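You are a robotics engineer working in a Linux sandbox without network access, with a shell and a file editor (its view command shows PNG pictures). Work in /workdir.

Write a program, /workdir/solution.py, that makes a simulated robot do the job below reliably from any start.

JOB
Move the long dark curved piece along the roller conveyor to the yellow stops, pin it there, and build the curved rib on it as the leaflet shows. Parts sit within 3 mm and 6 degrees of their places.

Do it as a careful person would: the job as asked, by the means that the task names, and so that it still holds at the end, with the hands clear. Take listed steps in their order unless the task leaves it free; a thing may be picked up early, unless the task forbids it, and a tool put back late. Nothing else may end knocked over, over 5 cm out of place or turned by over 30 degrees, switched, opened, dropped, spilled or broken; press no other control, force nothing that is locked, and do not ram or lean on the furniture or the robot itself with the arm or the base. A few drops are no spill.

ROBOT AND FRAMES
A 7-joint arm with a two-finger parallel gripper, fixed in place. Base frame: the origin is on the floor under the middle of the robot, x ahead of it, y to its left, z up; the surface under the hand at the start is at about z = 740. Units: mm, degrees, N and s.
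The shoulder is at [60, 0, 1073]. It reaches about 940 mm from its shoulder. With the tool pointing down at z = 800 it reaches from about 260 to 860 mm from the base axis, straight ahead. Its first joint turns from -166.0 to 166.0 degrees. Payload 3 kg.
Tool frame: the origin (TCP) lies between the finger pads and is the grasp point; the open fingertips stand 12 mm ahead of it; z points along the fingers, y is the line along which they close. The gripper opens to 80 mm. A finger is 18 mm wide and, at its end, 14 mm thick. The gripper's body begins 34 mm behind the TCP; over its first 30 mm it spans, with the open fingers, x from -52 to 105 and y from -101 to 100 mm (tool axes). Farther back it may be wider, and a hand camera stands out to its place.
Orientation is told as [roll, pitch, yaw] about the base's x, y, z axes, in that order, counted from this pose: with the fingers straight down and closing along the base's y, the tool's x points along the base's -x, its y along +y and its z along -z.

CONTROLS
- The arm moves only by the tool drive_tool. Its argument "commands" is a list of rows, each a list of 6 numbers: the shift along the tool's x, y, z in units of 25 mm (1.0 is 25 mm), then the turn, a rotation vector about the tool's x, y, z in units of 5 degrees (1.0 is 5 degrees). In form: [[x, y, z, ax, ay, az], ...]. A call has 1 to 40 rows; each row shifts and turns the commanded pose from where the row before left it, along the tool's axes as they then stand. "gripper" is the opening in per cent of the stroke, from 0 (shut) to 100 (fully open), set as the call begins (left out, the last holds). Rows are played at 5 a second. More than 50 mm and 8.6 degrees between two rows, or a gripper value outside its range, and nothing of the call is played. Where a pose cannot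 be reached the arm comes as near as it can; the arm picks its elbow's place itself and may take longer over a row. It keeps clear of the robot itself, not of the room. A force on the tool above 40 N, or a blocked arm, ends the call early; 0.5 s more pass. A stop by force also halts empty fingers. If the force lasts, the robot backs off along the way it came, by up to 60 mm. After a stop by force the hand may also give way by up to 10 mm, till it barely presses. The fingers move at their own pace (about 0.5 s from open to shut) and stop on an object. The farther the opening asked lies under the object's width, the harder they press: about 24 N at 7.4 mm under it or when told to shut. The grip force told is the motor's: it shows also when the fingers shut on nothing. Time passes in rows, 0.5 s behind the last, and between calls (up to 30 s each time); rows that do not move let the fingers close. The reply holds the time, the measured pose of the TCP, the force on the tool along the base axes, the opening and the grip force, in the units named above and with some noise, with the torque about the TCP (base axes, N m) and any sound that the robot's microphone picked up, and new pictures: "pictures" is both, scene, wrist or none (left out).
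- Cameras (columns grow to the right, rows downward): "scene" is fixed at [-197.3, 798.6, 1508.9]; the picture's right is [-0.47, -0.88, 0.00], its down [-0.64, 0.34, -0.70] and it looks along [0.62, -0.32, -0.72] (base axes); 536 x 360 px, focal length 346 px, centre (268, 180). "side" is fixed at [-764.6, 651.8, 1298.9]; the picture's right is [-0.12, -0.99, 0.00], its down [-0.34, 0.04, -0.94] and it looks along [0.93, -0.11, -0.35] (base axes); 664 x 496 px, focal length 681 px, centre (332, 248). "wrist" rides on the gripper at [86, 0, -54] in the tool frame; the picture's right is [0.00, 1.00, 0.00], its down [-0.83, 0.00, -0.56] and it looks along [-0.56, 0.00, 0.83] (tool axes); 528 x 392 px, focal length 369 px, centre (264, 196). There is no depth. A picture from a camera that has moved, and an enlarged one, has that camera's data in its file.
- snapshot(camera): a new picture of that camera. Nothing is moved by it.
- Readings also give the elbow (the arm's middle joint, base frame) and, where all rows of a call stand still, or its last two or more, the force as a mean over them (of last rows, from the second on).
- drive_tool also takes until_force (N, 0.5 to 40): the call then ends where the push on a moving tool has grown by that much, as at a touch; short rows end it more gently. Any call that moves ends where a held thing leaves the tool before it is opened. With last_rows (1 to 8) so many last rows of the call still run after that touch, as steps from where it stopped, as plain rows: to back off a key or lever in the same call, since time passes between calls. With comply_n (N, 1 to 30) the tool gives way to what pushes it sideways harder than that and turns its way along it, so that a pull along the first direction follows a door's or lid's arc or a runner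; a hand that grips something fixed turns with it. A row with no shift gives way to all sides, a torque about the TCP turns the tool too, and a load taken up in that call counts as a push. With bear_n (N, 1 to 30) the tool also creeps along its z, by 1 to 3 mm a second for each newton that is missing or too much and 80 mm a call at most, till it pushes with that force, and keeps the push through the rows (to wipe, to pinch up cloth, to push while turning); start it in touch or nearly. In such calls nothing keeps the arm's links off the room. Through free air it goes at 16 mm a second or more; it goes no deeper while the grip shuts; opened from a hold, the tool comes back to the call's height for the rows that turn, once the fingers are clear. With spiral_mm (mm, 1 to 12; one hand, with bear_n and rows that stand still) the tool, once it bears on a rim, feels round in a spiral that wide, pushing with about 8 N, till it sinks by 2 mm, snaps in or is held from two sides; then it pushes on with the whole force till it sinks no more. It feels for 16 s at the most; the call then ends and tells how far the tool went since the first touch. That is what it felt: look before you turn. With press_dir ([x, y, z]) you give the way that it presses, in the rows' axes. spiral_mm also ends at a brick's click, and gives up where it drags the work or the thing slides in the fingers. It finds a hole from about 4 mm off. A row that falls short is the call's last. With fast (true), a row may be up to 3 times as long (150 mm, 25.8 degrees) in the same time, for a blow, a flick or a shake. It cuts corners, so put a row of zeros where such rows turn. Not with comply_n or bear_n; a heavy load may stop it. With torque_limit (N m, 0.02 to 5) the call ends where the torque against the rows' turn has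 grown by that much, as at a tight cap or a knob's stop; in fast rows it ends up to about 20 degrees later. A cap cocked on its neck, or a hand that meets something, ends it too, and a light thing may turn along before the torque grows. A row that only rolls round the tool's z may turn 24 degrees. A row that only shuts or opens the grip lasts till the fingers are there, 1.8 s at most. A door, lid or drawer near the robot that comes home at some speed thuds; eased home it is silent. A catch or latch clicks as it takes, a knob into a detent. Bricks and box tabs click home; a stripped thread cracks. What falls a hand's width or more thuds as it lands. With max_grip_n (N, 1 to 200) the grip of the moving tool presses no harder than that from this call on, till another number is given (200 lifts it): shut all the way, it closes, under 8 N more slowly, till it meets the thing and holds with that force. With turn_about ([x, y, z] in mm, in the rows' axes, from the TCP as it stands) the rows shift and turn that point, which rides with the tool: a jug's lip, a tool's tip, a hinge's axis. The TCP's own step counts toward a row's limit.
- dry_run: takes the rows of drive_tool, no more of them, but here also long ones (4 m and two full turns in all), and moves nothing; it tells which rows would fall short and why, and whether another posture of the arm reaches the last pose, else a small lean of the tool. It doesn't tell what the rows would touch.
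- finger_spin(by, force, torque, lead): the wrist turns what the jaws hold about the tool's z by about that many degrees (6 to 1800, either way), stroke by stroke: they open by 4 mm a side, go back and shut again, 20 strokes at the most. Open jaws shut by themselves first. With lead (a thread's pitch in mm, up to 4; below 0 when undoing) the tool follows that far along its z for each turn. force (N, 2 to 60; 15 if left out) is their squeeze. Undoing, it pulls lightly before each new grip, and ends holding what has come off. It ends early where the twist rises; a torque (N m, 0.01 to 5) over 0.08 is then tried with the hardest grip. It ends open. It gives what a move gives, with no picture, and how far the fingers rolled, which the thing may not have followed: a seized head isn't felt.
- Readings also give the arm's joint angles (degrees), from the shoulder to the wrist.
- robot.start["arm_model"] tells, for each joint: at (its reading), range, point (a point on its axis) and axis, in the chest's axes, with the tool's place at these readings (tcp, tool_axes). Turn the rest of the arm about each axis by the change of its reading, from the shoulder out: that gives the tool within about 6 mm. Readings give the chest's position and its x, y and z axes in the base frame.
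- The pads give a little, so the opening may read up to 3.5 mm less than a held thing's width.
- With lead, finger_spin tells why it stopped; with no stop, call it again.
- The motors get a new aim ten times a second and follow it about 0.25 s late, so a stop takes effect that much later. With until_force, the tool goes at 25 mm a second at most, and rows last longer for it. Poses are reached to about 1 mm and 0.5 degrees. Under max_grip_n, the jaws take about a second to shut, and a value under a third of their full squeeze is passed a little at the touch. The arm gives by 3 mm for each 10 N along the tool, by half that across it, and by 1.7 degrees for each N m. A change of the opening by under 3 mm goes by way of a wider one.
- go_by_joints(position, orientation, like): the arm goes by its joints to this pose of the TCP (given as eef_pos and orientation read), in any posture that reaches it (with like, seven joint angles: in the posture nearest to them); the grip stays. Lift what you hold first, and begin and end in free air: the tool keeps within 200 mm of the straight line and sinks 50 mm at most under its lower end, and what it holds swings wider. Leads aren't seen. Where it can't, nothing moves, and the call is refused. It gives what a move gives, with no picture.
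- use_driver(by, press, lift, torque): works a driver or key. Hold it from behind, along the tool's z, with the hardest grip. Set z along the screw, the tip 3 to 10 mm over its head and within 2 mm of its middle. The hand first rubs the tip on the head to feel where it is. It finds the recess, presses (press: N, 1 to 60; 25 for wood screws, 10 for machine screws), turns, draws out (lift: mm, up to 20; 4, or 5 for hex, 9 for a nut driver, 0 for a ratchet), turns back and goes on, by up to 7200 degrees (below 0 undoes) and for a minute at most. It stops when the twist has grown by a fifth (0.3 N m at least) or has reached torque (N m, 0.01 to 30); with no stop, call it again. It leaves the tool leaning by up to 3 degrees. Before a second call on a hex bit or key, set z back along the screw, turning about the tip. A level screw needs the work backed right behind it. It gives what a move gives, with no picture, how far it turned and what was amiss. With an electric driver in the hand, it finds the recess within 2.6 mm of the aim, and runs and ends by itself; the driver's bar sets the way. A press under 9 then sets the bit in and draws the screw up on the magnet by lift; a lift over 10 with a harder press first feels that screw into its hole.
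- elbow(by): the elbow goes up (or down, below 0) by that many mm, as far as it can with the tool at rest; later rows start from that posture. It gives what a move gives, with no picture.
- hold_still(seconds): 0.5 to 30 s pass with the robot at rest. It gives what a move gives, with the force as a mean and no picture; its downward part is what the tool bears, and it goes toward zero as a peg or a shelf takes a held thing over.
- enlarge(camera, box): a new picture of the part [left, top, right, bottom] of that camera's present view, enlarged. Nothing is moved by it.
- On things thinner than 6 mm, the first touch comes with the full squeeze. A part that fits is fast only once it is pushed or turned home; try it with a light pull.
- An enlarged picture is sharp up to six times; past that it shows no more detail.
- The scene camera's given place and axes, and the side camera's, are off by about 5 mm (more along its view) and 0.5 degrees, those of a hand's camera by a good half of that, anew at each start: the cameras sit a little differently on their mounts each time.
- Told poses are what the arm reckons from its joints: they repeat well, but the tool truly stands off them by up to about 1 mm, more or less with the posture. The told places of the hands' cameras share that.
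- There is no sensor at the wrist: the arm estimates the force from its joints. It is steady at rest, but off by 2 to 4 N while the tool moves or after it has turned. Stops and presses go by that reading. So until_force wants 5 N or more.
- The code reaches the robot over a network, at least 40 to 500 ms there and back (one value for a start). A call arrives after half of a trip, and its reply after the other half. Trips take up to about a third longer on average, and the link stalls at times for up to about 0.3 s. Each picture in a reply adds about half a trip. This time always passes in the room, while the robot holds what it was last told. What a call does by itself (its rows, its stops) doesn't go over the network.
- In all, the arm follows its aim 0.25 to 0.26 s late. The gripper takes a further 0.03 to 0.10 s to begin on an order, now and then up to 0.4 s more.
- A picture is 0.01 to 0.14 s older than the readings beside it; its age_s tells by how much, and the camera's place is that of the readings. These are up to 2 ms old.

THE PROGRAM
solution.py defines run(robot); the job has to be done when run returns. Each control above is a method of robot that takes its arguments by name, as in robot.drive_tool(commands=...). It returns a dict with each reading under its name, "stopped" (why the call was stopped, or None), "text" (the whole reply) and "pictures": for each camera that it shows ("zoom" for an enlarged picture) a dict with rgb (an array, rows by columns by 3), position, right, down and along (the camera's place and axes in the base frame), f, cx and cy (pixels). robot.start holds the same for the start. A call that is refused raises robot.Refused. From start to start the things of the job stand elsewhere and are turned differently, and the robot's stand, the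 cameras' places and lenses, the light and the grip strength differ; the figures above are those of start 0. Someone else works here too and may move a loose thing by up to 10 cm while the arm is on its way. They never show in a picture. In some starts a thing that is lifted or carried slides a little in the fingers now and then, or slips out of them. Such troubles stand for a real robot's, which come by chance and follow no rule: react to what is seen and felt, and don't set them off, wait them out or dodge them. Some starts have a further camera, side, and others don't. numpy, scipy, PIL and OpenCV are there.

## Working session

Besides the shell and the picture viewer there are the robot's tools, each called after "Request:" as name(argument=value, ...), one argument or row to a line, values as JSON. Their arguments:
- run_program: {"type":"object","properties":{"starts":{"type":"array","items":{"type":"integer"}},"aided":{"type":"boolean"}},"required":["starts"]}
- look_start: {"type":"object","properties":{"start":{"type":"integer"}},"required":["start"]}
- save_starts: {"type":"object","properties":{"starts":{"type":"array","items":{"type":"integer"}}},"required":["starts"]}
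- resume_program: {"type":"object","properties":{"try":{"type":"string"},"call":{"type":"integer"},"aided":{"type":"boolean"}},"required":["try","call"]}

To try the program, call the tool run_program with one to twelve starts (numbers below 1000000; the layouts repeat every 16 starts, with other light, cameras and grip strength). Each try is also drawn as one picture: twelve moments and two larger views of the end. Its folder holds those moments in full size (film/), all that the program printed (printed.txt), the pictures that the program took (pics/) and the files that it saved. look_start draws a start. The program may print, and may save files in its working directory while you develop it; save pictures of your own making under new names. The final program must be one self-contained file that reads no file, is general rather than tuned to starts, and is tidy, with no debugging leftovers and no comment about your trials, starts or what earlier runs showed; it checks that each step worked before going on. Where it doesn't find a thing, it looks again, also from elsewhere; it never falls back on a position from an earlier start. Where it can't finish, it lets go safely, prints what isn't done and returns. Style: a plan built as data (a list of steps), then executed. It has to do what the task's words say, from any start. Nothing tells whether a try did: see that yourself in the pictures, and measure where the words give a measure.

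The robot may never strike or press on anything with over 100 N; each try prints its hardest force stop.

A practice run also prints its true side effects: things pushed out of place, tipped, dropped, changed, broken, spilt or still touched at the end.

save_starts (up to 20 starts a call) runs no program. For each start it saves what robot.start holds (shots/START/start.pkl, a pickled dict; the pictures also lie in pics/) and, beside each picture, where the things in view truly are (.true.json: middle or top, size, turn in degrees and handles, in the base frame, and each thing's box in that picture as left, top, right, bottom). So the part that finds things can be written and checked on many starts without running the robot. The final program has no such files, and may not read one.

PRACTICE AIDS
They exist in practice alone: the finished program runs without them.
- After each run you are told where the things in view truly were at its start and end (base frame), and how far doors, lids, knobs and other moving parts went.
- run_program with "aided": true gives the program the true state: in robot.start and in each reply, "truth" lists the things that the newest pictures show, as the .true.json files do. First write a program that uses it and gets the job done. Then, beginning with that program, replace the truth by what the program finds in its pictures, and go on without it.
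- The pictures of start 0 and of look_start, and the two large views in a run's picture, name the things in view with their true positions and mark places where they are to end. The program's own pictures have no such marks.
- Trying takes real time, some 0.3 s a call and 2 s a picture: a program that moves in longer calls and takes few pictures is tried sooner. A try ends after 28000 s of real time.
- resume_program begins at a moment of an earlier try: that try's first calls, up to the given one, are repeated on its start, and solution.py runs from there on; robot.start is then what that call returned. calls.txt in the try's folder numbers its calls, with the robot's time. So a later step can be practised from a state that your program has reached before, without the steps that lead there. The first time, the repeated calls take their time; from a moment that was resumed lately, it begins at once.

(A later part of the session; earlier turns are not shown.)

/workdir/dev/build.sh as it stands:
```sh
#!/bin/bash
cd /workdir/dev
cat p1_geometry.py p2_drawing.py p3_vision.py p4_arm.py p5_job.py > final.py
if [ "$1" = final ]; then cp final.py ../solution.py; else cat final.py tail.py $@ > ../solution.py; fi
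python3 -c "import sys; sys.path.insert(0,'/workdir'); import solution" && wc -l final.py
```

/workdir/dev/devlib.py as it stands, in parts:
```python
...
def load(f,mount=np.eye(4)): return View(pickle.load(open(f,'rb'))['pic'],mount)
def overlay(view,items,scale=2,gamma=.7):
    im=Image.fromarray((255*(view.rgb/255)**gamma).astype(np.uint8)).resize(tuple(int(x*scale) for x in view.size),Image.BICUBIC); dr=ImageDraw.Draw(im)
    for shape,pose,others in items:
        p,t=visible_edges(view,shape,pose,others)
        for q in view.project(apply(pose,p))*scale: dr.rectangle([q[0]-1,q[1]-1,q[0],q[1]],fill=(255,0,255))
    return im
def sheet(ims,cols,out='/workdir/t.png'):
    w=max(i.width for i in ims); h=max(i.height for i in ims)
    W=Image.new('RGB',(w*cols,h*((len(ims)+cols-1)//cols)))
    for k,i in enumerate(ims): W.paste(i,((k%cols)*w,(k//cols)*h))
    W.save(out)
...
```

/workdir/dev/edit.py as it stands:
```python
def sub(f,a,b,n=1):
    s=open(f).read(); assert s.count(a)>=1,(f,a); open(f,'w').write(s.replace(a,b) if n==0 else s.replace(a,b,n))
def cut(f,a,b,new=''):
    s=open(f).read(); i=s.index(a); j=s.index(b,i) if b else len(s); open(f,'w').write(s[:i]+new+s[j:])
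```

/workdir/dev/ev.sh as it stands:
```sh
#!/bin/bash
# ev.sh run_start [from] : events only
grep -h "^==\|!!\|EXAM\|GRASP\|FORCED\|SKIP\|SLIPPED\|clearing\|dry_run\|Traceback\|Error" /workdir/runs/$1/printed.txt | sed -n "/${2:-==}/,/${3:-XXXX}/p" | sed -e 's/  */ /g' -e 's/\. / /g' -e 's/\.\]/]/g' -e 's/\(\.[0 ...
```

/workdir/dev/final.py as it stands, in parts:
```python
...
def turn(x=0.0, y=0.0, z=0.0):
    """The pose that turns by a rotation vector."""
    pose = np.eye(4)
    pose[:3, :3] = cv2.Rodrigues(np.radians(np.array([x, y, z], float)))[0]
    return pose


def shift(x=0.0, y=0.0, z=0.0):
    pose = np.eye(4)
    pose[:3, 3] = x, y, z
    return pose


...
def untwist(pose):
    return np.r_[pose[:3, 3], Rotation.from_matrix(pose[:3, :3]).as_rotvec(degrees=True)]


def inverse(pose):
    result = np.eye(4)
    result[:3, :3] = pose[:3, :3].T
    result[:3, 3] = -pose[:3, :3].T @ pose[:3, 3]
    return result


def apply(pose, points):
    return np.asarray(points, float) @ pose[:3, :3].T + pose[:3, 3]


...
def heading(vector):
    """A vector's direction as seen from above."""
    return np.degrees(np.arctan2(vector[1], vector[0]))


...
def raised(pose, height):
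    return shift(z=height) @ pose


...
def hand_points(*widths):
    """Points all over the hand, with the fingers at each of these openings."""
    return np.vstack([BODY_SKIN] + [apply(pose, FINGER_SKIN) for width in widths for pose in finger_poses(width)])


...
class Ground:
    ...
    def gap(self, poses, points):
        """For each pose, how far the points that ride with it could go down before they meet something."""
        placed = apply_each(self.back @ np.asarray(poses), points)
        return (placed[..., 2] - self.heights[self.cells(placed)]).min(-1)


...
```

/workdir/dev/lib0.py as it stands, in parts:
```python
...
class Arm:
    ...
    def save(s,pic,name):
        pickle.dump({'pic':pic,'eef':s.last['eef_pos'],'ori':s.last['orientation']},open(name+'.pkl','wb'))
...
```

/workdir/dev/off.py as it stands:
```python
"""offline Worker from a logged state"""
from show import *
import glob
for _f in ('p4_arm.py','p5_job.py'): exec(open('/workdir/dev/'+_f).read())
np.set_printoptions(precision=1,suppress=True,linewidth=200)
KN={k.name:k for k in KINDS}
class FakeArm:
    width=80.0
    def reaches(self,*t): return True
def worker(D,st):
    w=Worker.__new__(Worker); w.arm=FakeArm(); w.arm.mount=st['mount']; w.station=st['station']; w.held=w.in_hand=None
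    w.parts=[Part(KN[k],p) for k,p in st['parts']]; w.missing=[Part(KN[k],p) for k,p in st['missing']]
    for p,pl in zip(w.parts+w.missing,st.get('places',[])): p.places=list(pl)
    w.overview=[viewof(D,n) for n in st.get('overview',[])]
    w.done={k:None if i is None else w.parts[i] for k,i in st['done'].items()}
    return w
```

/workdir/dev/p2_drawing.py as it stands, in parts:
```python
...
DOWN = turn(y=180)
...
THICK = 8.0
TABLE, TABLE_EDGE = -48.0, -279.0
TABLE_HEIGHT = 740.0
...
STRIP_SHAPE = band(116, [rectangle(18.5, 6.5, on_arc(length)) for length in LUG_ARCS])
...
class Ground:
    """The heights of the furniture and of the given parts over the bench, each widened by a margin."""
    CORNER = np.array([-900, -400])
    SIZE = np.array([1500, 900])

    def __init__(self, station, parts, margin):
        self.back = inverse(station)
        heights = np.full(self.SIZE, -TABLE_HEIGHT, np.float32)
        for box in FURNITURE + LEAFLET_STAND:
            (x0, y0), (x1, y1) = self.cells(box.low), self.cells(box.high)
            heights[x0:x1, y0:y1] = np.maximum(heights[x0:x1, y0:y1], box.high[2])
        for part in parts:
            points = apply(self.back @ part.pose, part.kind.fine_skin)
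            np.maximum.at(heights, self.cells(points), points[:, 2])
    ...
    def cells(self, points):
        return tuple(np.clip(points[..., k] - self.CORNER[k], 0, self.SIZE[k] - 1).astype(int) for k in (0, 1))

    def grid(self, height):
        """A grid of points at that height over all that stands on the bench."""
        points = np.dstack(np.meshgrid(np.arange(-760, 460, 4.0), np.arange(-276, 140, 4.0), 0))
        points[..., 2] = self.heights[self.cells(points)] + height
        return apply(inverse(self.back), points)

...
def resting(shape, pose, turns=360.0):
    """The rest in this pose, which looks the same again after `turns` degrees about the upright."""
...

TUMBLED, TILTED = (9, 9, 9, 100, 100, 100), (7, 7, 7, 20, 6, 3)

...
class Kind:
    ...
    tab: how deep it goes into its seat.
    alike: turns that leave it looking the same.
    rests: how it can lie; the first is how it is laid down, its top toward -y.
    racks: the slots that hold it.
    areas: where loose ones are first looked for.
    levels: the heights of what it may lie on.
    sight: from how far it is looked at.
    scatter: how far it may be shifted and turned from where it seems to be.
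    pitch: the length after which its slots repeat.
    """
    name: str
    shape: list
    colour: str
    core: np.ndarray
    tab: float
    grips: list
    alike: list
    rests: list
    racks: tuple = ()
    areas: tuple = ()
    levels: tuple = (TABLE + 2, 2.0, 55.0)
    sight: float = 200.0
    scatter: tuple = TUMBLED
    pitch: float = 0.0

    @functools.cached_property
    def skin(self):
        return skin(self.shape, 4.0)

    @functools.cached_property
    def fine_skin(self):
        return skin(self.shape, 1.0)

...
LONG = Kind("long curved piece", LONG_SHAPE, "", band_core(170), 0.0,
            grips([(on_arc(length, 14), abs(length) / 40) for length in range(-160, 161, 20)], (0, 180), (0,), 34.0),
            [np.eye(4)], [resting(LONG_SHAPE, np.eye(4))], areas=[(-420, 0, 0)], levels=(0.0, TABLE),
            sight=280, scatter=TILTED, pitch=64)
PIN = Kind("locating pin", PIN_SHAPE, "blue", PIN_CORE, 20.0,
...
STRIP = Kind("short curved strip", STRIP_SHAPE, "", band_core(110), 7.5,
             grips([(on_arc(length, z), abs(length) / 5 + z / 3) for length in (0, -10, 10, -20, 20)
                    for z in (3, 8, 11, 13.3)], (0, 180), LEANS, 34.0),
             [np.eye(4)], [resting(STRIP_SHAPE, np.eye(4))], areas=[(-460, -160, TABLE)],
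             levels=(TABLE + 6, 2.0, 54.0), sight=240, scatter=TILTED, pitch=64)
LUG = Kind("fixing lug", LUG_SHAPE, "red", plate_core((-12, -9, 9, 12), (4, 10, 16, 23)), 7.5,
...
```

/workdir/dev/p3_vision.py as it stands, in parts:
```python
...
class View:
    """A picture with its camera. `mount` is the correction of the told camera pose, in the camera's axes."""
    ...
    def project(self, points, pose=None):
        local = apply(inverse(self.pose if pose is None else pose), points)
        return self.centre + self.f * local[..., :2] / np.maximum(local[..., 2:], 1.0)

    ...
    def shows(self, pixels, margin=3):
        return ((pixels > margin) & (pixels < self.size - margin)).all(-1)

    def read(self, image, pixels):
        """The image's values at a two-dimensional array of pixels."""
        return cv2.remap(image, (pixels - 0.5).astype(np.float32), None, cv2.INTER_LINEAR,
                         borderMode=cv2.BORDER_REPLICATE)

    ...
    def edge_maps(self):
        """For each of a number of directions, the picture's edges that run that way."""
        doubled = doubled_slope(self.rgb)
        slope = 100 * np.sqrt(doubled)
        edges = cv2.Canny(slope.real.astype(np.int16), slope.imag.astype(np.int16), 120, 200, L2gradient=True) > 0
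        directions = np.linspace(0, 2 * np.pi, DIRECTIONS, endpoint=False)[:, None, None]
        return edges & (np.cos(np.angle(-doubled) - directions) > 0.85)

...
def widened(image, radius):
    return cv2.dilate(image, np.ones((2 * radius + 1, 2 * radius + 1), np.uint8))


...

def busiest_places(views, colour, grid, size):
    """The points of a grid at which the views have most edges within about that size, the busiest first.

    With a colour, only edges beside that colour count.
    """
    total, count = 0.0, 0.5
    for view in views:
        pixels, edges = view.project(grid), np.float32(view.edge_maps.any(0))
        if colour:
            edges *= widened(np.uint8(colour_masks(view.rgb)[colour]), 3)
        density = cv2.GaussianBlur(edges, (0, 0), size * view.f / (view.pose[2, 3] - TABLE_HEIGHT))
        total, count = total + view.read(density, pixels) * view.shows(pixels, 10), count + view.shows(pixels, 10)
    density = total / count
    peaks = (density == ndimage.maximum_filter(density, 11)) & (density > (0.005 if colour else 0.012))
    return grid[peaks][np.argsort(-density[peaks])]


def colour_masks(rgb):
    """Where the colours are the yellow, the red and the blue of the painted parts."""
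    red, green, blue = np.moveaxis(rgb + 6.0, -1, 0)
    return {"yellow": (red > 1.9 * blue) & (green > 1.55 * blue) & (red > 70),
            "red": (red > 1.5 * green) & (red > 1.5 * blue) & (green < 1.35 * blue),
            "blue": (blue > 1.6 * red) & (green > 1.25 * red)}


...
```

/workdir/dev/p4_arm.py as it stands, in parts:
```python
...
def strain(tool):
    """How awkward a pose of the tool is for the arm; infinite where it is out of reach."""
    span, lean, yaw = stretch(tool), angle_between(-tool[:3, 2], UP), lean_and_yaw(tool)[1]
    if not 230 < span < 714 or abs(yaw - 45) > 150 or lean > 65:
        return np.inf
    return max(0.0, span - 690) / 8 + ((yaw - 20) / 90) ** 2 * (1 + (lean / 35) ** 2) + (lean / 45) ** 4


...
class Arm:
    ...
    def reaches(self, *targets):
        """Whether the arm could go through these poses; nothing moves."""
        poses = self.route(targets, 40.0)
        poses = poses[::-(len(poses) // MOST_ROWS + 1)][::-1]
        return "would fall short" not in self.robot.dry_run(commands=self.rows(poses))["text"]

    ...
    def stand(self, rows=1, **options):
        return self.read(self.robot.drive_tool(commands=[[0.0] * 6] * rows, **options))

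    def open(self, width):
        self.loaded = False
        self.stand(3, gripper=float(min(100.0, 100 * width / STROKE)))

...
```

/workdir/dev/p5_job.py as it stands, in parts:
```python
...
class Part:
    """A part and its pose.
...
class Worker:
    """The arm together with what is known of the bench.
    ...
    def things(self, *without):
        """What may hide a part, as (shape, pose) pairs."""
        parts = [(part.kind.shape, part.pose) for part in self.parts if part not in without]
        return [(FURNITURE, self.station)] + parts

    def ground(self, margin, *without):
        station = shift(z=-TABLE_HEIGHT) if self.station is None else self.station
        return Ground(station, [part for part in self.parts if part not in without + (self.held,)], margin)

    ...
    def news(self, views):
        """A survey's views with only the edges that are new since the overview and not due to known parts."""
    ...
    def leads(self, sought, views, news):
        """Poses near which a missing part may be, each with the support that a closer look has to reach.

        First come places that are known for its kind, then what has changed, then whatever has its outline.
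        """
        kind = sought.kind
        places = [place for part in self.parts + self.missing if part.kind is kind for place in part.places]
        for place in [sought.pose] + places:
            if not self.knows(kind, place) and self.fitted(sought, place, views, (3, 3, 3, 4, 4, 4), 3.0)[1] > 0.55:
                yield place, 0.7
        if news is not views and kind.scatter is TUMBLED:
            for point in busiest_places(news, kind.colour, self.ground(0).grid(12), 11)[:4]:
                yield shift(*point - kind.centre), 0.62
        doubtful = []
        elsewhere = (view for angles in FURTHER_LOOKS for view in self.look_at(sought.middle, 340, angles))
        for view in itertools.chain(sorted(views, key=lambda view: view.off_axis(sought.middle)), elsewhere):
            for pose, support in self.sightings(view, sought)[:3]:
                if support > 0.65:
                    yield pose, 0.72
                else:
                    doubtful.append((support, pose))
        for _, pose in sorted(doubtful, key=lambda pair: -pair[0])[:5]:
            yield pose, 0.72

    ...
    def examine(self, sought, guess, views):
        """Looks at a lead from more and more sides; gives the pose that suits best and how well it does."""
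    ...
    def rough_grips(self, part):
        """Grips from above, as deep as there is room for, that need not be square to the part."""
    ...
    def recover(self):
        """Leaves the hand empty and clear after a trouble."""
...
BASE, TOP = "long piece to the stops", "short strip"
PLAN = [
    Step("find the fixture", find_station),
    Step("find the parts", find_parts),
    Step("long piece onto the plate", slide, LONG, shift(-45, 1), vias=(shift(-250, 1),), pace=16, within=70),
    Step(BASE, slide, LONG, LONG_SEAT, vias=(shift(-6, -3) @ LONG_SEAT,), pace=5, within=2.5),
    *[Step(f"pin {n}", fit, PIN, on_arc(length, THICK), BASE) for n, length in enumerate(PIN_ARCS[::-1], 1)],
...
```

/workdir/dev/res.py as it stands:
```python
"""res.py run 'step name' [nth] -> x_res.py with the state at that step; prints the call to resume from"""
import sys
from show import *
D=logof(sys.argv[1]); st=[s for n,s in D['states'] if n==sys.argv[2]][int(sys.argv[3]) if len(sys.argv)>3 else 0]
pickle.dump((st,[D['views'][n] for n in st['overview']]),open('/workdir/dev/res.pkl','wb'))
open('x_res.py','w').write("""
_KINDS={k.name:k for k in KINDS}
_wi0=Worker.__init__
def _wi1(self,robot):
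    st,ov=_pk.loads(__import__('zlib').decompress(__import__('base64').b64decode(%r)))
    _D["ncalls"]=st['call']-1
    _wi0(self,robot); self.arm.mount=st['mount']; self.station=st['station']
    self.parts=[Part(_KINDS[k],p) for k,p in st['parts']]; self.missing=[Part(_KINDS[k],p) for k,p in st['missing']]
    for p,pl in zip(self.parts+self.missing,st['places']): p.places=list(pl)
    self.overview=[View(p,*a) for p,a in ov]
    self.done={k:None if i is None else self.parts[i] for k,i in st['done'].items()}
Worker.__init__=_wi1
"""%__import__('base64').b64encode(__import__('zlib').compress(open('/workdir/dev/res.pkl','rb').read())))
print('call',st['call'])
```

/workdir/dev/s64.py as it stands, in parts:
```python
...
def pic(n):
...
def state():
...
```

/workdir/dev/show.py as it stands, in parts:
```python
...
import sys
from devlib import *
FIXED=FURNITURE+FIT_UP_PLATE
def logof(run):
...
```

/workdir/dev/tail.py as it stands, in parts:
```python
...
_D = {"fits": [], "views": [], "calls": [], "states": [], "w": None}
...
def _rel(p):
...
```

View /workdir/t.png

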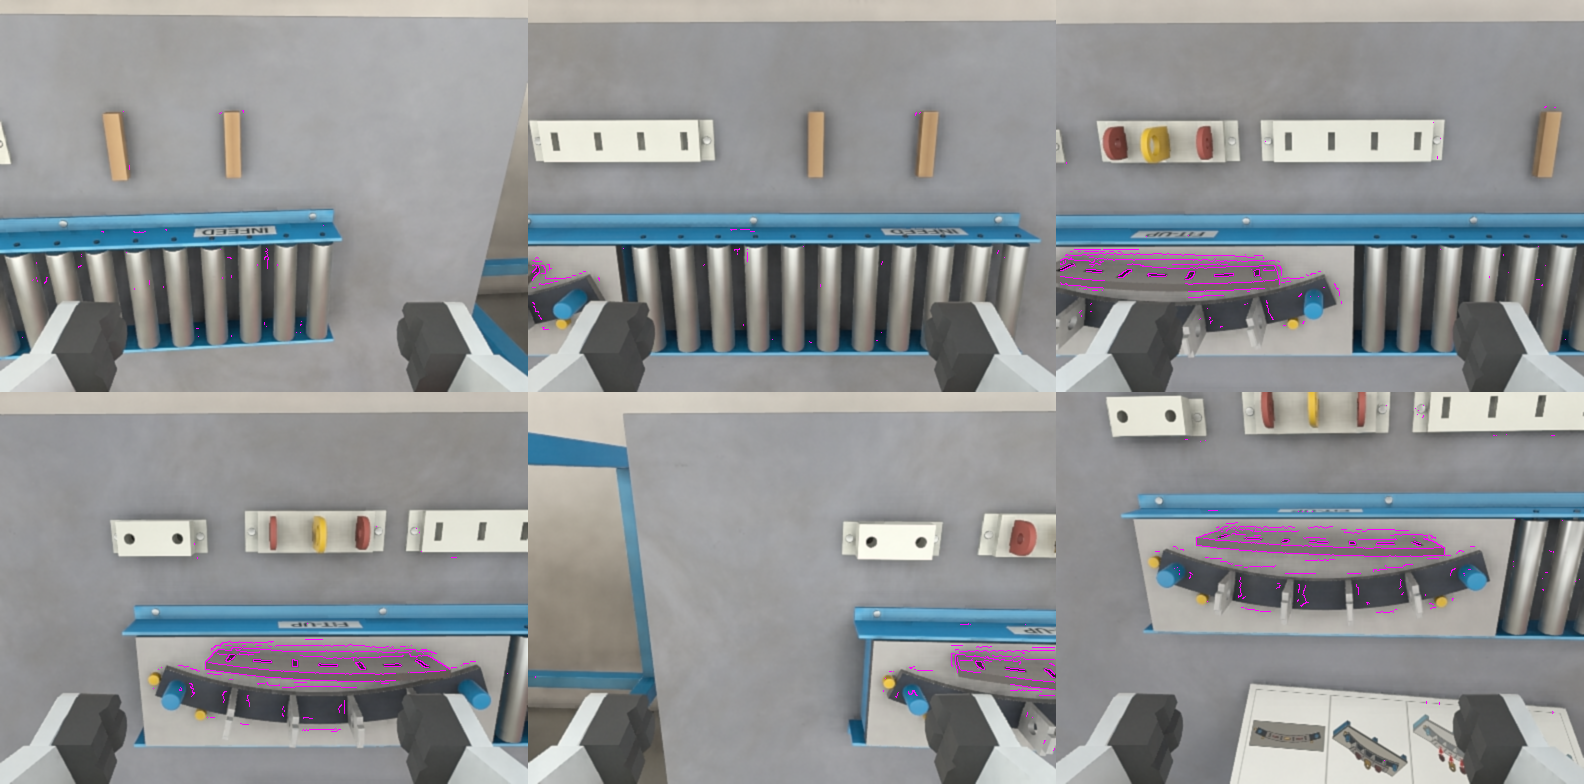

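```bash
cd /workdir; for r in 035_start54 042_start65; do cat runs/$r/printed.txt; python3 - <<E
import glob,json,numpy as np
fs=sorted(glob.glob('runs/$r/pics/*_wrist.json'))
print(' '.join(f"{f[-14:-11]}:{np.round(json.load(open(f))['position']).astype(int).tolist()}".replace(' ','') for f in fs[38:75]))
E
done
```

```text
short strip: the part has slipped out of the hand
The rib is built.
181:[758,228,922] 187:[426,337,879] 194:[729,287,916] 200:[732,285,937] 205:[459,305,878] 212:[693,340,916] 217:[694,340,922] 221:[490,272,878] 228:[649,389,915] 233:[649,388,922] 238:[442,338,989] 241:[504,281,989] 244:[571,224,989] 248:[230,446,863] 260:[96,613,1145] 262:[223,486,1146] 264:[379,331,1145] 267:[535,174,1144] 269:[690,19,1143] 271:[554,313,1172] 274:[233,429,931] 302:[96,612,1145] 305:[223,485,1145] 307:[378,330,1144] 309:[535,174,1143] 311:[689,19,1142] 313:[553,311,1171] 316:[247,410,933] 345:[94,614,1145] 347:[221,486,1145] 349:[377,331,1144] 351:[533,175,1144] 353:[689,20,1143] 355:[552,312,1172] 358:[271,378,932] 388:[94,612,1144] 390:[222,484,1145]
pin 2: the part has slipped out of the hand
short strip: the part has slipped out of the hand
The rib is built.
214:[167,541,1146] 216:[294,415,1146] 218:[450,258,1146] 220:[604,104,1145] 222:[707,-53,1133] 225:[616,253,1172] 228:[605,-44,908] 231:[676,-152,918] 235:[692,52,918] 239:[650,-110,776] 247:[597,368,963] 253:[599,369,957] 260:[464,298,879] 267:[830,158,916] 272:[831,157,922] 279:[497,267,878] 285:[800,217,916] 292:[801,216,923] 297:[530,234,879] 304:[634,383,917] 309:[635,383,940] 313:[562,201,878] 320:[576,412,916] 325:[576,411,923] 331:[499,286,989] 334:[565,230,990] 337:[635,173,990] 341:[286,398,858] 352:[165,542,1146] 354:[294,414,1146] 356:[450,259,1146] 358:[605,105,1145] 360:[708,-52,1132] 362:[617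,254,1172] 366:[470,168,931] 394:[168,544,1145] 396:[296,416,1146]
```

```bash
cd /workdir; python3 -c "
from PIL import Image, ImageDraw
import numpy as np
n=[('035_start54',x) for x in ('248','262','305','348','390')]+[('042_start65',x) for x in ('341','356','358','398','400')]
import glob
W=Image.new('RGB',(396*5,294*2))
for k,(r,i) in enumerate(n):
    fs=sorted(glob.glob(f'runs/{r}/pics/*_wrist.png')); f=min(fs,key=lambda f:abs(int(f[-13:-10])-int(i)))
    im=Image.open(f).convert('RGB').resize((396,294)); ImageDraw.Draw(im).text((5,5),f[-13:-10],fill=(255,0,0))
    W.paste(im,((k%5)*396,(k//5)*294))
W.save('t.png')"; wc -l runs/035_start54/calls.txt runs/042_start65/calls.txt
```

```text
  508 runs/035_start54/calls.txt
  523 runs/042_start65/calls.txt
 1031 total
```

View /workdir/t.png

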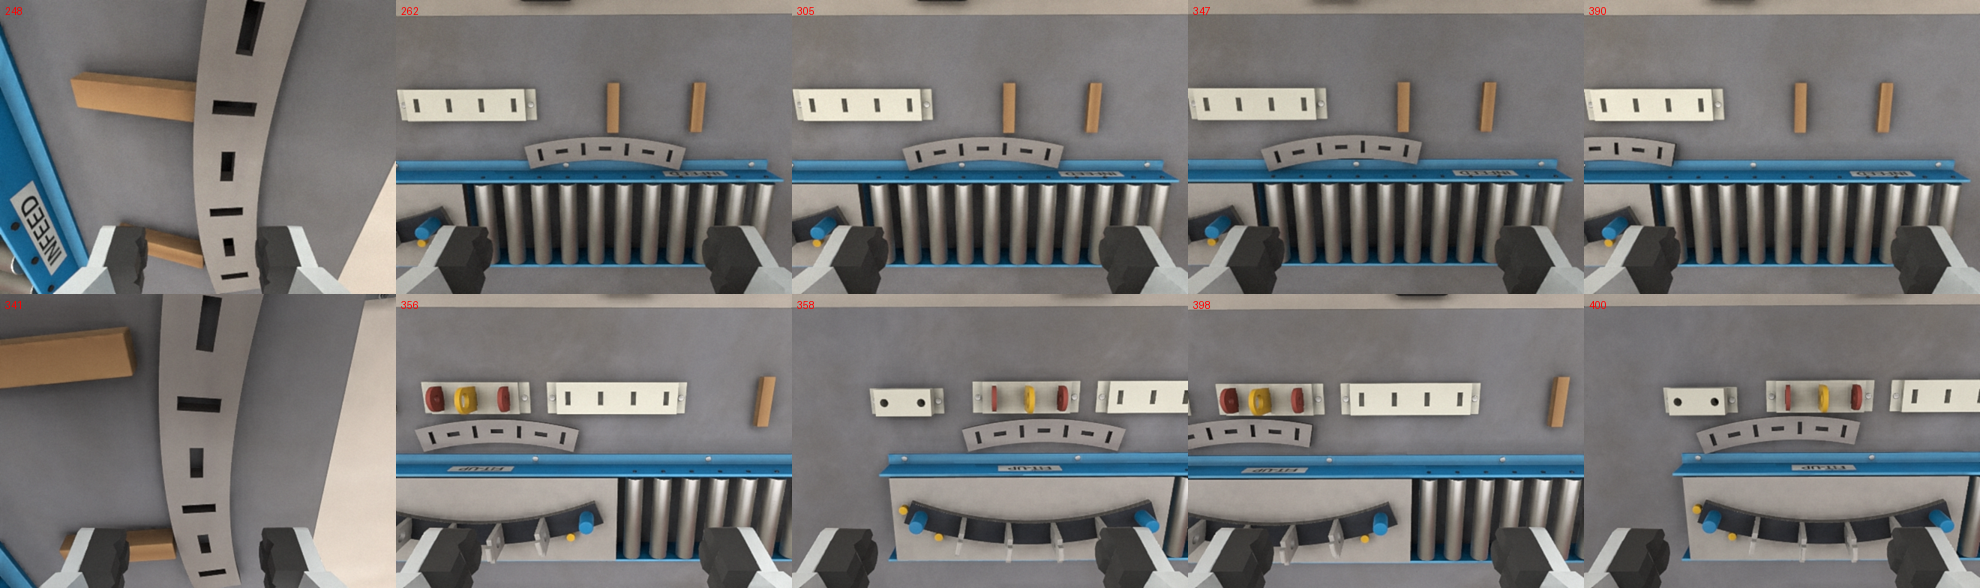

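```bash
cd /workdir/dev; python3 - <<'E'
from edit import *
sub('p2_drawing.py','TUMBLED, TILTED = (9, 9, 9, 100, 100, 100), (7, 7, 7, 20, 6, 3)','TUMBLED, ROLLED, TILTED = (9, 9, 9, 100, 100, 100), (12, 9, 9, 100, 6, 3), (7, 7, 7, 20, 6, 3)')
sub('p2_drawing.py','''    pitch: the length after which its slots repeat.
''','''    length, pitch: of a long part, how long it is and after what length its slots repeat.
''')
sub('p2_drawing.py','''    pitch: float = 0.0
''','''    length: float = 0.0
    pitch: float = 0.0
''')
sub('p2_drawing.py','sight=280, scatter=TILTED, pitch=64)','sight=280, scatter=TILTED, length=350, pitch=64)')
sub('p2_drawing.py','''             [np.eye(4)], [resting(STRIP_SHAPE, np.eye(4))], areas=[(-460, -160, TABLE)],
             levels=(TABLE + 6, 2.0, 54.0), sight=240, scatter=TILTED, pitch=64)''','''             [np.eye(4), shift(z=THICK) @ turn(y=180)], [resting(STRIP_SHAPE, np.eye(4))], areas=[(-460, -160, TABLE)],
             levels=(TABLE + 6, 2.0, 54.0), sight=240, scatter=ROLLED, length=232, pitch=64)''')
sub('p2_drawing.py','''    SIZE = np.array([1500, 900])
''','''    SIZE = np.array([1500, 900])
    GRID = 4.0
''')
sub('p2_drawing.py','np.arange(-760, 460, 4.0), np.arange(-276, 140, 4.0)','np.arange(-760, 460, self.GRID), np.arange(-276, 140, self.GRID)')
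cut('p3_vision.py','def busiest_places','def colour_masks','''def line_kernel(cells, angle):
    """A kernel that takes the mean along a line of about so many cells."""
    half = int(cells / 2)
    kernel = np.zeros((2 * half + 1, 2 * half + 1))
    kernel[half] = 1 / len(kernel)
    return ndimage.rotate(kernel, -angle, reshape=False, order=1)


def busiest_places(views, kind, grid):
    """Level poses of a part, on a ground's grid, where the views have most edges; the busiest first.

    For a painted kind only edges beside its colour count; a long kind is laid along the busiest line.
    """
    total, count = 0.0, 0.5
    for view in views:
        pixels, edges = view.project(grid), np.float32(view.edge_maps.any(0))
        if kind.colour:
            edges *= widened(np.uint8(colour_masks(view.rgb)[kind.colour]), 3)
        density = cv2.GaussianBlur(edges, (0, 0), 11 * view.f / (view.pose[2, 3] - TABLE_HEIGHT))
        total, count = total + view.read(density, pixels) * view.shows(pixels, 10), count + view.shows(pixels, 10)
    angles = np.arange(0, 180, 2)
    lines = np.array([cv2.filter2D(total / count, -1, line_kernel(kind.length / Ground.GRID, angle),
                                   borderType=cv2.BORDER_CONSTANT) for angle in angles])
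    density, yaws = lines.max(0), heading(grid[0, 1] - grid[0, 0]) + angles[lines.argmax(0)]
    peaks = (density == ndimage.maximum_filter(density, 11)) & (density > (0.005 if kind.colour else 0.012))
    return [shift(*grid[peaks][k]) @ turn(z=yaws[peaks][k]) @ shift(*-kind.centre) for k in np.argsort(-density[peaks])]


''')
sub('p5_job.py','''        if news is not views and kind.scatter is TUMBLED:
            for point in busiest_places(news, kind.colour, self.ground(0).grid(12), 11)[:4]:
                yield shift(*point - kind.centre), 0.62
''','''        if news is not views and kind is not LONG:
            for pose in busiest_places(news, kind, self.ground(0).grid(12))[:4]:
                yield pose, 0.62
''')
E
cat > a20.py <<'E'
from s64 import *
import time
w=state(); M=w.arm.mount; S=w.missing[0]
rel=lambda p: untwist(inverse(w.station)@p)
views=[View(pic(n),M) for n in (310,312,314,316,318,320)]; news=w.news(views)
t=time.time(); L=busiest_places(news,STRIP,w.ground(0).grid(12)); print(time.time()-t,[rel(p) for p in L])
close=[[333],[337,340],[343,346]]
def look_at(*a): return [View(pic(n),M) for n in close.pop(0)]
w.look_at=look_at
t=time.time(); p,s=w.examine(S,L[0],news); print(time.time()-t,rel(p),s,Part(STRIP,p).middle,len(close))
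S.pose=p; w.missing=[]; w.parts.append(S)
sheet([overlay(View(pic(n),M),[(STRIP_SHAPE,p,w.things(S))],1.3,.85) for n in (333,337,340)],3)
pickle.dump(p,open('p64.pkl','wb'))
t=time.time(); G=sorted(w.rough_grips(S),key=lambda g:g.cost); print(time.time()-t,len(G))
for g in G[:6]: print(rel(p@g.tool@DOWN),g.width,g.cost)
E
python3 a20.py
```

```text
0.3261849880218506 [array([  0.1, -33.1,   8. ,  -0. ,  -0. ,   0. ])]
5.495185852050781 [ -0.9 -30.   31.7  90.2  -1.6  -1.6] 0.8922378199834847 [608.3 403.3 816.7] 1
0.9330153465270996 14
[ -1.1 -34.   28.9  -0.   -0.    0.1] 8.775101500058668 4.451642264990159
[  -1.1  -34.    28.9    0.    -0.  -179.9] 8.775101500058668 4.451642264990182
[  16.8  -34.7   28.9    0.    -0.  -179.9] 8.775101500058668 7.674183053598905
[ 16.8 -34.7  28.9  -0.   -0.    0.1] 8.775101500058554 7.674183053598911
[ -19.   -33.3   28.9    0.    -0.  -179.9] 8.805175765316676 7.8647547333040935
[-19.  -33.3  28.9  -0.   -0.    0.1] 8.805175765316562 7.8647547333040935
```

View /workdir/t.png

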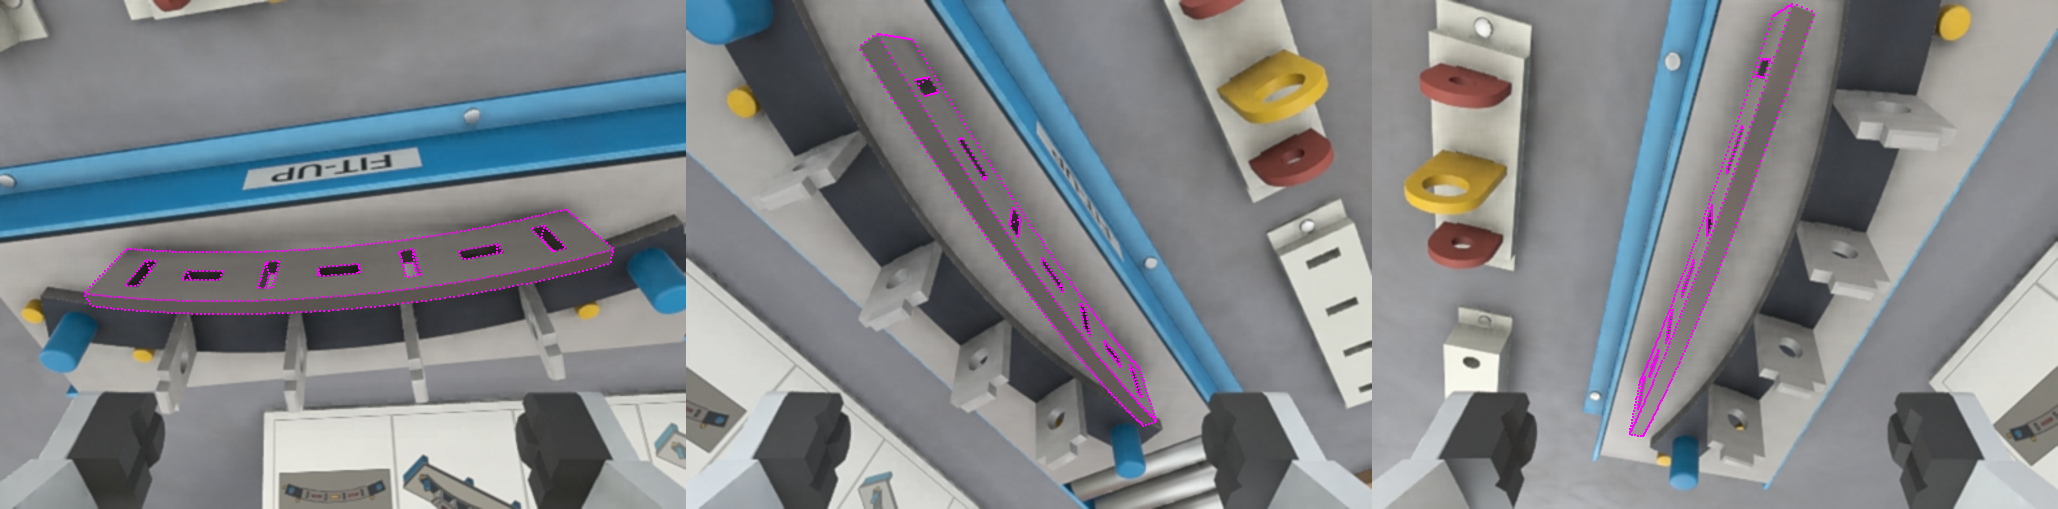

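```bash
cd /workdir/dev; cat > r64.py <<'E'
from s64 import *
import base64,zlib
w=state()
st=dict(call=266,mount=w.arm.mount,station=w.station,parts=[(p.kind.name,p.pose) for p in w.parts],missing=[(p.kind.name,p.pose) for p in w.missing],places=[list(p.places) for p in w.parts+w.missing],done={k:p and w.parts.index(p) for k,p in w.done.items()})
ov=[(pic(n),(w.arm.mount,80.0)) for n in (29,33,37,40,44,48)]
src=open('res.py').read(); t=src[src.index('"""\n_KINDS')+3:src.index('"""%')]
open('x_res64.py','w').write(t%base64.b64encode(zlib.compress(pickle.dumps((st,ov)))))
E
python3 r64.py; ./build.sh x_res64.py
```

```text
1656 final.py
```

Request:
resume_program(
  try="042_start64",
  call=266,
  aided=true,
)

```text
start 64: the program ran to its end; ended at 915 s after 174 calls; force stops 0; side effects: none; picture: runs/043_start64/film.png
truly, at the start (base frame, mm): long dark curved piece middle [327.0, 730.0, 792.0], turned -45.0 degrees; short curved strip middle [153.0, 597.0, 744.0], turned -50.0 degrees; web plate middle [333.0, 501.0, 771.0], turned 45.0 degrees; web plate middle [366.0, 469.0, 771.0], turned 45.0 degrees; web plate middle [398.0, 436.0, 771.0], turned 45.0 degrees; web plate middle [431.0, 404.0, 771.0], turned 45.0 degrees; fixing lug middle [491.0, 344.0, 764.0], turned 45.0 degrees; lifting eye middle [523.0, 311.0, 773.0], turned 45.0 degrees; fixing lug middle [556.0, 278.0, 764.0], turned 45.0 degrees; locating pin middle [623.0, 265.0, 764.0], turned -60.0 degrees; locating pin middle [556.0, 178.0, 764.0], turned -176.0 degrees
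truly, at the end (base frame, mm): long dark curved piece middle [639.0, 434.0, 792.0], turned -45.0 degrees; short curved strip middle [646.0, 441.0, 840.0], turned -45.0 degrees; web plate middle [711.0, 371.0, 816.0], turned 33.0 degrees; web plate middle [673.0, 422.0, 816.0], turned -140.0 degrees; web plate middle [628.0, 467.0, 816.0], turned 49.0 degrees; web plate middle [576.0, 506.0, 816.0], turned 57.0 degrees; fixing lug middle [603.0, 488.0, 857.0], turned 143.0 degrees; lifting eye middle [652.0, 446.0, 866.0], turned 135.0 degrees; fixing lug middle [694.0, 397.0, 857.0], turned 127.0 degrees; locating pin middle [740.0, 319.0, 800.0], turned -96.0 degrees; locating pin middle [524.0, 535.0, 800.0], turned -147.0 degrees; conveyor roller middle [484.0, 590.0, 776.0], turned to 1263.2 degrees (shut 0.0, open 360.0); conveyor roller middle [456.0, 619.0, 776.0], turned to 426.7 degrees (shut 0.0, open 360.0); curved rib leaflet middle [760.0, 703.0, 873.0], turned -49.0 degrees; conveyor roller middle [428.0, 647.0, 776.0], turned to 527.8 degrees (shut 0.0, open 360.0)
truly, parts that move: conveyor roller turns from 0 (shut) to 360 (open) degrees: 0 at the start, 0 to 1263.2 on the way, 1263.2 at the end; conveyor roller turns from 0 (shut) to 360 (open) degrees: 0 at the start, 0 to 426.7 on the way, 426.7 at the end; conveyor roller turns from 0 (shut) to 360 (open) degrees: 0 at the start, 0 to 527.8 on the way, 527.8 at the end; conveyor roller turns from 0 (shut) to 360 (open) degrees: 0 at the start, 0 to 1263.2 on the way, 1263.2 at the end; conveyor roller turns from 0 (shut) to 360 (open) degrees: -0 at the start, -0 to 599.2 on the way, 599.2 at the end; conveyor roller turns from 0 (shut) to 360 (open) degrees: -0 at the start, -0.8 to 568.8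 on the way, 568.8 at the end; conveyor roller turns from 0 (shut) to 360 (open) degrees: -0 at the start, -0 to 1.8 on the way, 1.8 at the end; conveyor roller turns from 0 (shut) to 360 (open) degrees: -0 at the start, -0 to 24.4 on the way, 24.4 at the end
PE v[47, 48, 49] sup 0.94 at [ 0.68 27.29 56.22  0.25 -0.04  0.38] moved [ 0.55 -0.05  0.    0.15 -0.21  0.34]
The rib is built.
.                                                                                                                                                                                                                                                                                                                                                                                                                                                                                                                                                                                                                                                                                                                                                                                                                                                                                                                                                                                                                                                                                                                                                                                                                                                                                                                                                                                                                                                                                                                                                                                                                                                                                                                                                                                                                                                                                                                                                                                                                                                                                          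                                                                                                                                                                                                                                                                                                  .
SLIPS ['short strip'] TROUBLES [] LEFT [] cpu 39 calls 140 views 50
```

```bash
cd /workdir/dev; ./ev.sh 043_start64 | head -30; grep -n "GRASP short" -A22 ../runs/043_start64/printed.txt | cut -c1-170 | head -60; ls ../runs/*/solution.py | while read f; do grep -l "_tr1" $f; done
```

```text
== short strip (call 266, cpu 1)
 EXAM#0 short curved strip guess [ 4 -37 8] -> [ -1 -30 32 90 -2 -2] tilt 90 sup 0.9 views 3 true err 1.1 tilt 90
 GRASP short curved strip at [ -0.9 -30.0 31.9 90.3 -1.5 -1.6] grip [ -0.1 -2.8 4.0 -2.3 -126.5 -125.7] w 8.8 cost 4.5 play 14.0 feel False
 EXAM#1 short curved strip guess [ 273 -124 -40] -> [ 299 -127 -40 124 130 0] tilt 180 sup 0.9 views 3 true err 0.7 tilt 0
 GRASP short curved strip at [ 299.4 -127.2 -48 -0 -0 -87.2] grip [ 0 0 13.3 0 -0 180 ] w 34.0 cost 4.4 play 14.0 feel False
 c56 t713 [191.0 -89.6 97.2] SLIPPED stopped in row 11: t
!! trouble: the part has slipped out of the hand
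== short strip (call 346, cpu 21)
 EXAM#2 short curved strip guess [ 233 -116 -40] -> [ 257 -116 -40 111 142 0] tilt 180 sup 0.9 views 3 true err 0.6 tilt 0
 GRASP short curved strip at [ 256.7 -116 -47.7 -0 -0 -75.9 ] grip [ 0 0 13.3 9.4 -0 179.7] w 34.0 cost 5.0 play 14.0 feel False
== lug 1 (call 384, cpu 32)
 GRASP fixing lug at [ 50.7 -159.5 -37.3 0 -0 90 ] grip [ 0 0 21 0 -0 0] w 6.0 cost 1.0 play 14.0 feel False
== lug 2 (call 400, cpu 34)
 GRASP fixing lug at [ -41.3 -159.5 -37.3 0 -0 90 ] grip [ 0 0 21 0 -0 0] w 6.0 cost 1.0 play 14.0 feel False
== lifting eye (call 415, cpu 36)
 GRASP lifting eye at [ 4.7 -159.5 -37.3 0 -0 90 ] grip [ 0 0 24 0 -0 0] w 6.0 cost 0.0 play 14.0 feel False
== check the rib (call 430, cpu 38)
40:   GRASP short curved strip at [ -0.91 -30.09  31.99  90.35  -1.59  -1.62] grip [  -0.12   -2.87    4.03   -2.33 -126.58 -125.79] w 8.8 cost 4.5 play 14.0 feel False
41-  c19 t614 [-43.02 -53.09 156.52] lean 0.2 yaw -68.7 st 575 w 22.4 f [-0.4  2.5  5.7]  
42-  c20 t619 [ -0.98 -33.29  78.42] lean 0.1 yaw 98.8 st 594 w 22.4 f [-0.1 -1.2 -1.3]  
43-  c21 t620 [ -1.05 -33.22  78.62] lean 0.1 yaw 98.7 st 594 w 22.4 f [-0.3 -0.9 -1.9]  
44-   fit#17 STRIP_SHAPE v[15] sup 1.00 at [ -0.13 -29.73  31.87  90.35  -1.63  -1.67] moved [ 0.8  -0.3  -0.12  0.    0.   -0.06]
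45-  c22 t622 [ -0.56 -33.86  68.92] lean 0.1 yaw 98.7 st 593 w 22.4 f [-1.4 -0.7 -0.5]  
46-  c23 t627 [ -0.77 -33.79  28.62] lean 0.1 yaw 98.7 st 595 w 22.4 f [ 1.4  0.4 -0.2]  
47-  c24 t628 [ -0.63 -33.79  28.72] lean 0.1 yaw 98.8 st 595 w 7.9 f [1.1 0.  0.1]  
48-  c25 t634 [ 285.06 -129.9    14.72] lean 24.9 yaw 36.2 st 666 w 7.9 f [ 0.4  0.2 -2.5]  
49-  c26 t640 [ 284.35 -128.77  -19.88] lean 25.0 yaw 35.9 st 672 w 7.9 f [ 0.8  0.2 -1.9] stopped in row 21: the force on the tool changed b 
50-  c27 t641 [ 284.35 -128.63  -20.38] lean 25.2 yaw 36.1 st 671 w 20.1 f [ 2.5  0.1 -1.8]  
51-  c28 t643 [ 285.13 -129.26   29.42] lean 25.0 yaw 36.1 st 665 w 19.8 f [ 0.4 -0.3  1.4]  
52-  c29 t648 [-533.92 -168.68  270.82] lean 14.3 yaw -38.3 st 662 w 19.8 f [0.7 1.7 1.4]  
53-  c30 t650 [-534.2  -168.82  270.92] lean 14.3 yaw -38.2 st 662 w 19.8 f [1.6 0.6 1.1]  out of reach, approached as far as the arm can: row 1
54-  c31 t652 [-534.2  -168.82  271.02] lean 14.3 yaw -38.3 st 662 w 79.9 f [1.2 0.2 0.8]  
55-  c32 t653 [-534.2  -168.82  271.02] lean 14.3 yaw -38.2 st 662 w 79.9 f [1.6 0.1 0.7]  
56-  c33 t655 [-379.54 -135.89  277.32] lean 19.6 yaw -25.9 st 650 w 79.9 f [-0.7  1.2  2.1]  
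57-  c34 t656 [-379.47 -135.82  276.92] lean 19.6 yaw -25.9 st 650 w 79.9 f [-0.5 -0.1  1.2]  
58-  c35 t658 [-159.7  -136.3   278.52] lean 20.0 yaw -5.7 st 602 w 79.9 f [-0.4  3.   1.1]  
59-  c36 t660 [-160.12 -136.16  278.42] lean 20.0 yaw -5.8 st 602 w 79.9 f [0.3 2.1 1.4]  
60-  c37 t662 [  60.49 -134.52  277.82] lean 20.0 yaw 15.9 st 620 w 79.9 f [0.8 0.6 0.5]  
61-  c38 t663 [  60.21 -134.52  277.92] lean 20.0 yaw 15.8 st 620 w 79.9 f [0.9 0.  1. ]  
62-  c39 t666 [ 268.91 -153.47  276.12] lean 16.7 yaw 33.7 st 661 w 79.9 f [0.3 0.8 1.2]  
--
91:   GRASP short curved strip at [ 299.43 -127.29  -48.     -0.     -0.    -87.27] grip [  0.    0.   13.3   0.   -0.  180. ] w 34.0 cost 4.4 play 14.0 feel False
92-  c49 t695 [ 226.92 -116.84  108.52] lean 0.3 yaw -68.7 st 589 w 47.9 f [0.8 1.5 5.6]  
93-  c50 t699 [ 299.84 -127.4    15.52] lean 0.1 yaw 37.8 st 621 w 47.9 f [1.  1.7 1.9]  
94-  c51 t700 [ 299.62 -127.33   15.52] lean 0.1 yaw 37.6 st 621 w 47.9 f [1.  2.  2.3]  
95-   fit#35 STRIP_SHAPE v[25] sup 0.93 at [ 299.44 -127.11  -47.8    -0.     -0.    -87.25] moved [0.13 0.12 0.2  0.   0.   0.02]
96-  c52 t702 [ 299.77 -127.19    5.42] lean 0.1 yaw 37.6 st 622 w 47.9 f [0.2 0.9 1. ]  
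97-  c53 t707 [ 299.55 -127.26  -34.58] lean 0.1 yaw 37.6 st 628 w 47.9 f [-0.4 -1.4 -0.2]  
98-  c54 t708 [ 299.27 -127.26  -34.58] lean 0.2 yaw 37.5 st 627 w 33.7 f [ 0.2 -1.  -1. ]  
99-  c55 t710 [ 298.92 -127.61  -20.38] lean 0.1 yaw 37.6 st 625 w 33.7 f [ 0.6 -0.3 -3.8]  
100-  c56 t713 [191.09 -89.61  97.22] SLIPPED stopped in row 11: t
101-!! trouble: the part has slipped out of the hand
102-short strip: the part has slipped out of the hand
103-  c57 t714 [192.08 -90.17 127.02] lean 0.4 yaw 59.9 st 597 w 0.0 f [-0.5 -0.4 -1.3]  
104-== short strip (call 346, cpu 21)
105-  c58 t719 [-533.28 -166.63  270.72] lean 14.4 yaw -38.2 st 663 w 0.0 f [-0.2 -1.5 -0.2]  
106-  c59 t721 [-533.28 -166.49  270.92] lean 14.4 yaw -38.2 st 663 w 79.9 f [0.3 0.  0.5]  
107-  c60 t722 [-533.28 -166.49  270.92] lean 14.4 yaw -38.2 st 663 w 79.9 f [0.3 0.  0.9]  
108-  c61 t724 [-378.62 -134.27  277.52] lean 20.0 yaw -26.0 st 653 w 79.9 f [-0.1 -0.1  0.2]  
109-  c62 t726 [-378.9  -134.27  277.32] lean 20.0 yaw -26.0 st 653 w 79.9 f [0.7 0.  0. ]  
110-  c63 t728 [-158.71 -134.75  278.12] lean 20.0 yaw -5.9 st 603 w 79.9 f [0.6 0.1 1.1]  
111-  c64 t729 [-158.99 -134.75  278.02] lean 20.0 yaw -5.9 st 603 w 79.9 f [ 1.  -0.3  1.7]  
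112-  c65 t732 [  61.34 -134.37  276.82] lean 20.0 yaw 15.7 st 620 w 79.9 f [ 0.  -0.6  1.5]  
113-  c66 t733 [  60.92 -134.23  277.02] lean 20.0 yaw 15.7 st 620 w 79.9 f [ 0.3 -0.8  1.4]  
--
144:   GRASP short curved strip at [ 256.74 -116.    -47.75   -0.     -0.    -75.9 ] grip [  0.     0.    13.3    9.42  -0.   179.75] w 34.0 cost 5.0 play 14.0 feel False
145-  c77 t766 [ 187.17 -111.68  108.82] lean 0.3 yaw -68.9 st 574 w 47.9 f [0.6 2.6 5.5]  
146-  c78 t770 [ 256.05 -115.24   15.82] lean 5.9 yaw 45.4 st 593 w 47.9 f [0.2 0.6 0.3]  
147-  c79 t772 [ 255.98 -115.17   16.02] lean 5.9 yaw 45.3 st 593 w 47.9 f [ 0.1  0.5 -0.6]  
148-   fit#54 STRIP_SHAPE v[35] sup 0.94 at [ 256.63 -115.76  -47.99   -0.     -0.    -75.9 ] moved [ 0.09  0.25 -0.24  0.    0.    0.  ]
149-  c80 t773 [ 256.05 -114.96    5.42] lean 5.9 yaw 45.3 st 595 w 47.9 f [-0.2 -0.3 -0.7]  
150-  c81 t778 [ 256.12 -115.31  -34.58] lean 6.0 yaw 45.3 st 601 w 48.2 f [-1.1  0.9  1.1]  
151-  c82 t780 [ 256.19 -115.66  -34.48] lean 5.9 yaw 45.1 st 601 w 33.7 f [ 0.   0.3 -0.3]  
152-  c83 t782 [ 255.34 -115.81  -19.38] lean 5.9 yaw 45.2 st 598 w 33.7 f [ 0.  -0.8 -4.9]  
153-  c84 t787 [ -0.15 -22.68 103.52] lean 6.1 yaw 98.6 st 608 w 33.7 f [-0.5 -0.4 -7.1]  
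154-  c85 t788 [ -0.01 -22.68 103.32] lean 6.1 yaw 98.5 st 608 w 33.7 f [-0.4 -0.5 -7.1]  
155-   fit#55 STRIP_SHAPE v[36] sup 0.94 at [  0.58 -22.36  89.72  -0.06  -0.06   0.17] moved [ 0.11 -0.41 -0.27 -0.15  0.2  -0.1 ]
../runs/029_start7/solution.py
../runs/030_start7/solution.py
../runs/031_start7/solution.py
```

```bash
cd /workdir/dev; cat > x_roll.py <<'E'

# development only: drop the strip from a rolled hand several times, stop when it is fitted
import os as _os
_R = dict(left=5, rng=np.random.default_rng(int.from_bytes(_os.urandom(4), "little")), armed=False)
_travel = Worker.travel
def _tr(self, target):
    rng, arm = _R["rng"], self.arm
    if not (self.held and self.held.kind is STRIP and _R["left"] > 0 and _R["armed"]):
        return _travel(self, target)
    _R["armed"] = False; _R["left"] -= 1
    ground = self.ground(6)
    for _ in range(200):
        x, y = [(rng.uniform(-40, 20), rng.uniform(-40, 30)), (rng.uniform(-250, 0), rng.uniform(-40, 25)), (rng.uniform(-470, -300), rng.uniform(-170, 20)), (rng.uniform(-300, 100), rng.uniform(-130, -40))][rng.choice(4, p=[.35, .25, .25, .15])]
        place = self.station @ shift(x, y, 0) @ turn(z=rng.normal() * 6) @ turn(x=rng.uniform(-15, 58) * rng.choice([1, 1, -1]))
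        tool = place @ inverse(self.in_hand)
        if tool[2, 2] > 0: tool = place @ STRIP.alike[1] @ inverse(self.in_hand)
        pts = np.vstack([hand_points(50.0), apply(self.in_hand, STRIP.skin)])
        tool = raised(tool, rng.uniform(15, 45) - ground.gap(tool, pts))
        if strain(tool) < 12 and arm.reaches(raised(tool, 30), tool): break
    _travel(self, tool)
    print("   FORCED DROP", _rel(arm.pose @ self.in_hand).round())
    _D.setdefault("drops", []).append((_rel(arm.pose @ self.in_hand).round().tolist(), len(_D["calls"])))
    arm.stand(4, gripper=min(100.0, (arm.width + rng.choice([4, 14, 24])) / 0.8))
    arm.stand(3, gripper=0.0)
    arm.stand(3, gripper=0.0)
    print("   (still held)")
    return _travel(self, target)
Worker.travel = _tr
_pu0 = Worker.pick_up
def _pu1(self, *a):
    _R["armed"] = False; _pu0(self, *a); _R["armed"] = True
Worker.pick_up = _pu1
del PLAN[[s.name for s in PLAN].index(TOP) + 1:]
def _run(robot):
    worker, tries = Worker(robot), 0
    while left := [step for step in PLAN if step.name not in worker.done]:
        step, before = left[0], _R["left"]
        try:
            worker.done[step.name] = step.action(worker, step)
        except (Trouble, robot.Refused) as trouble:
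            print(f"{step.name}: {trouble}")
            tries = 0 if _R["left"] < before else tries + (3 if "nowhere" in str(trouble) else 1)
            if tries > 5: return print("SKIP", step.name)
            worker.recover()
E
python3 res.py 032_start16 'short strip'; ./build.sh x_res.py x_roll.py; for r in 032_start21 032_start22 032_start25 032_start26 032_start28 032_start29 032_start30 033_start33 033_start39 033_start40 033_start42 033_start43; do echo $r $(grep -m1 "^== short strip" ../runs/$r/printed.txt); done
```

```text
call 200
1656 final.py
032_start21 == short strip (call 293, cpu 55)
032_start22 == short strip (call 238, cpu 63)
032_start25 == short strip (call 377, cpu 77)
032_start26 == short strip (call 210, cpu 52)
032_start28 == short strip (call 269, cpu 76)
032_start29 == short strip (call 252, cpu 48)
032_start30 == short strip (call 197, cpu 40)
033_start33 == short strip (call 202, cpu 40)
033_start39 == short strip (call 438, cpu 74)
033_start40 == short strip (call 190, cpu 35)
033_start42 == short strip (call 197, cpu 40)
033_start43 == short strip (call 247, cpu 50)
```

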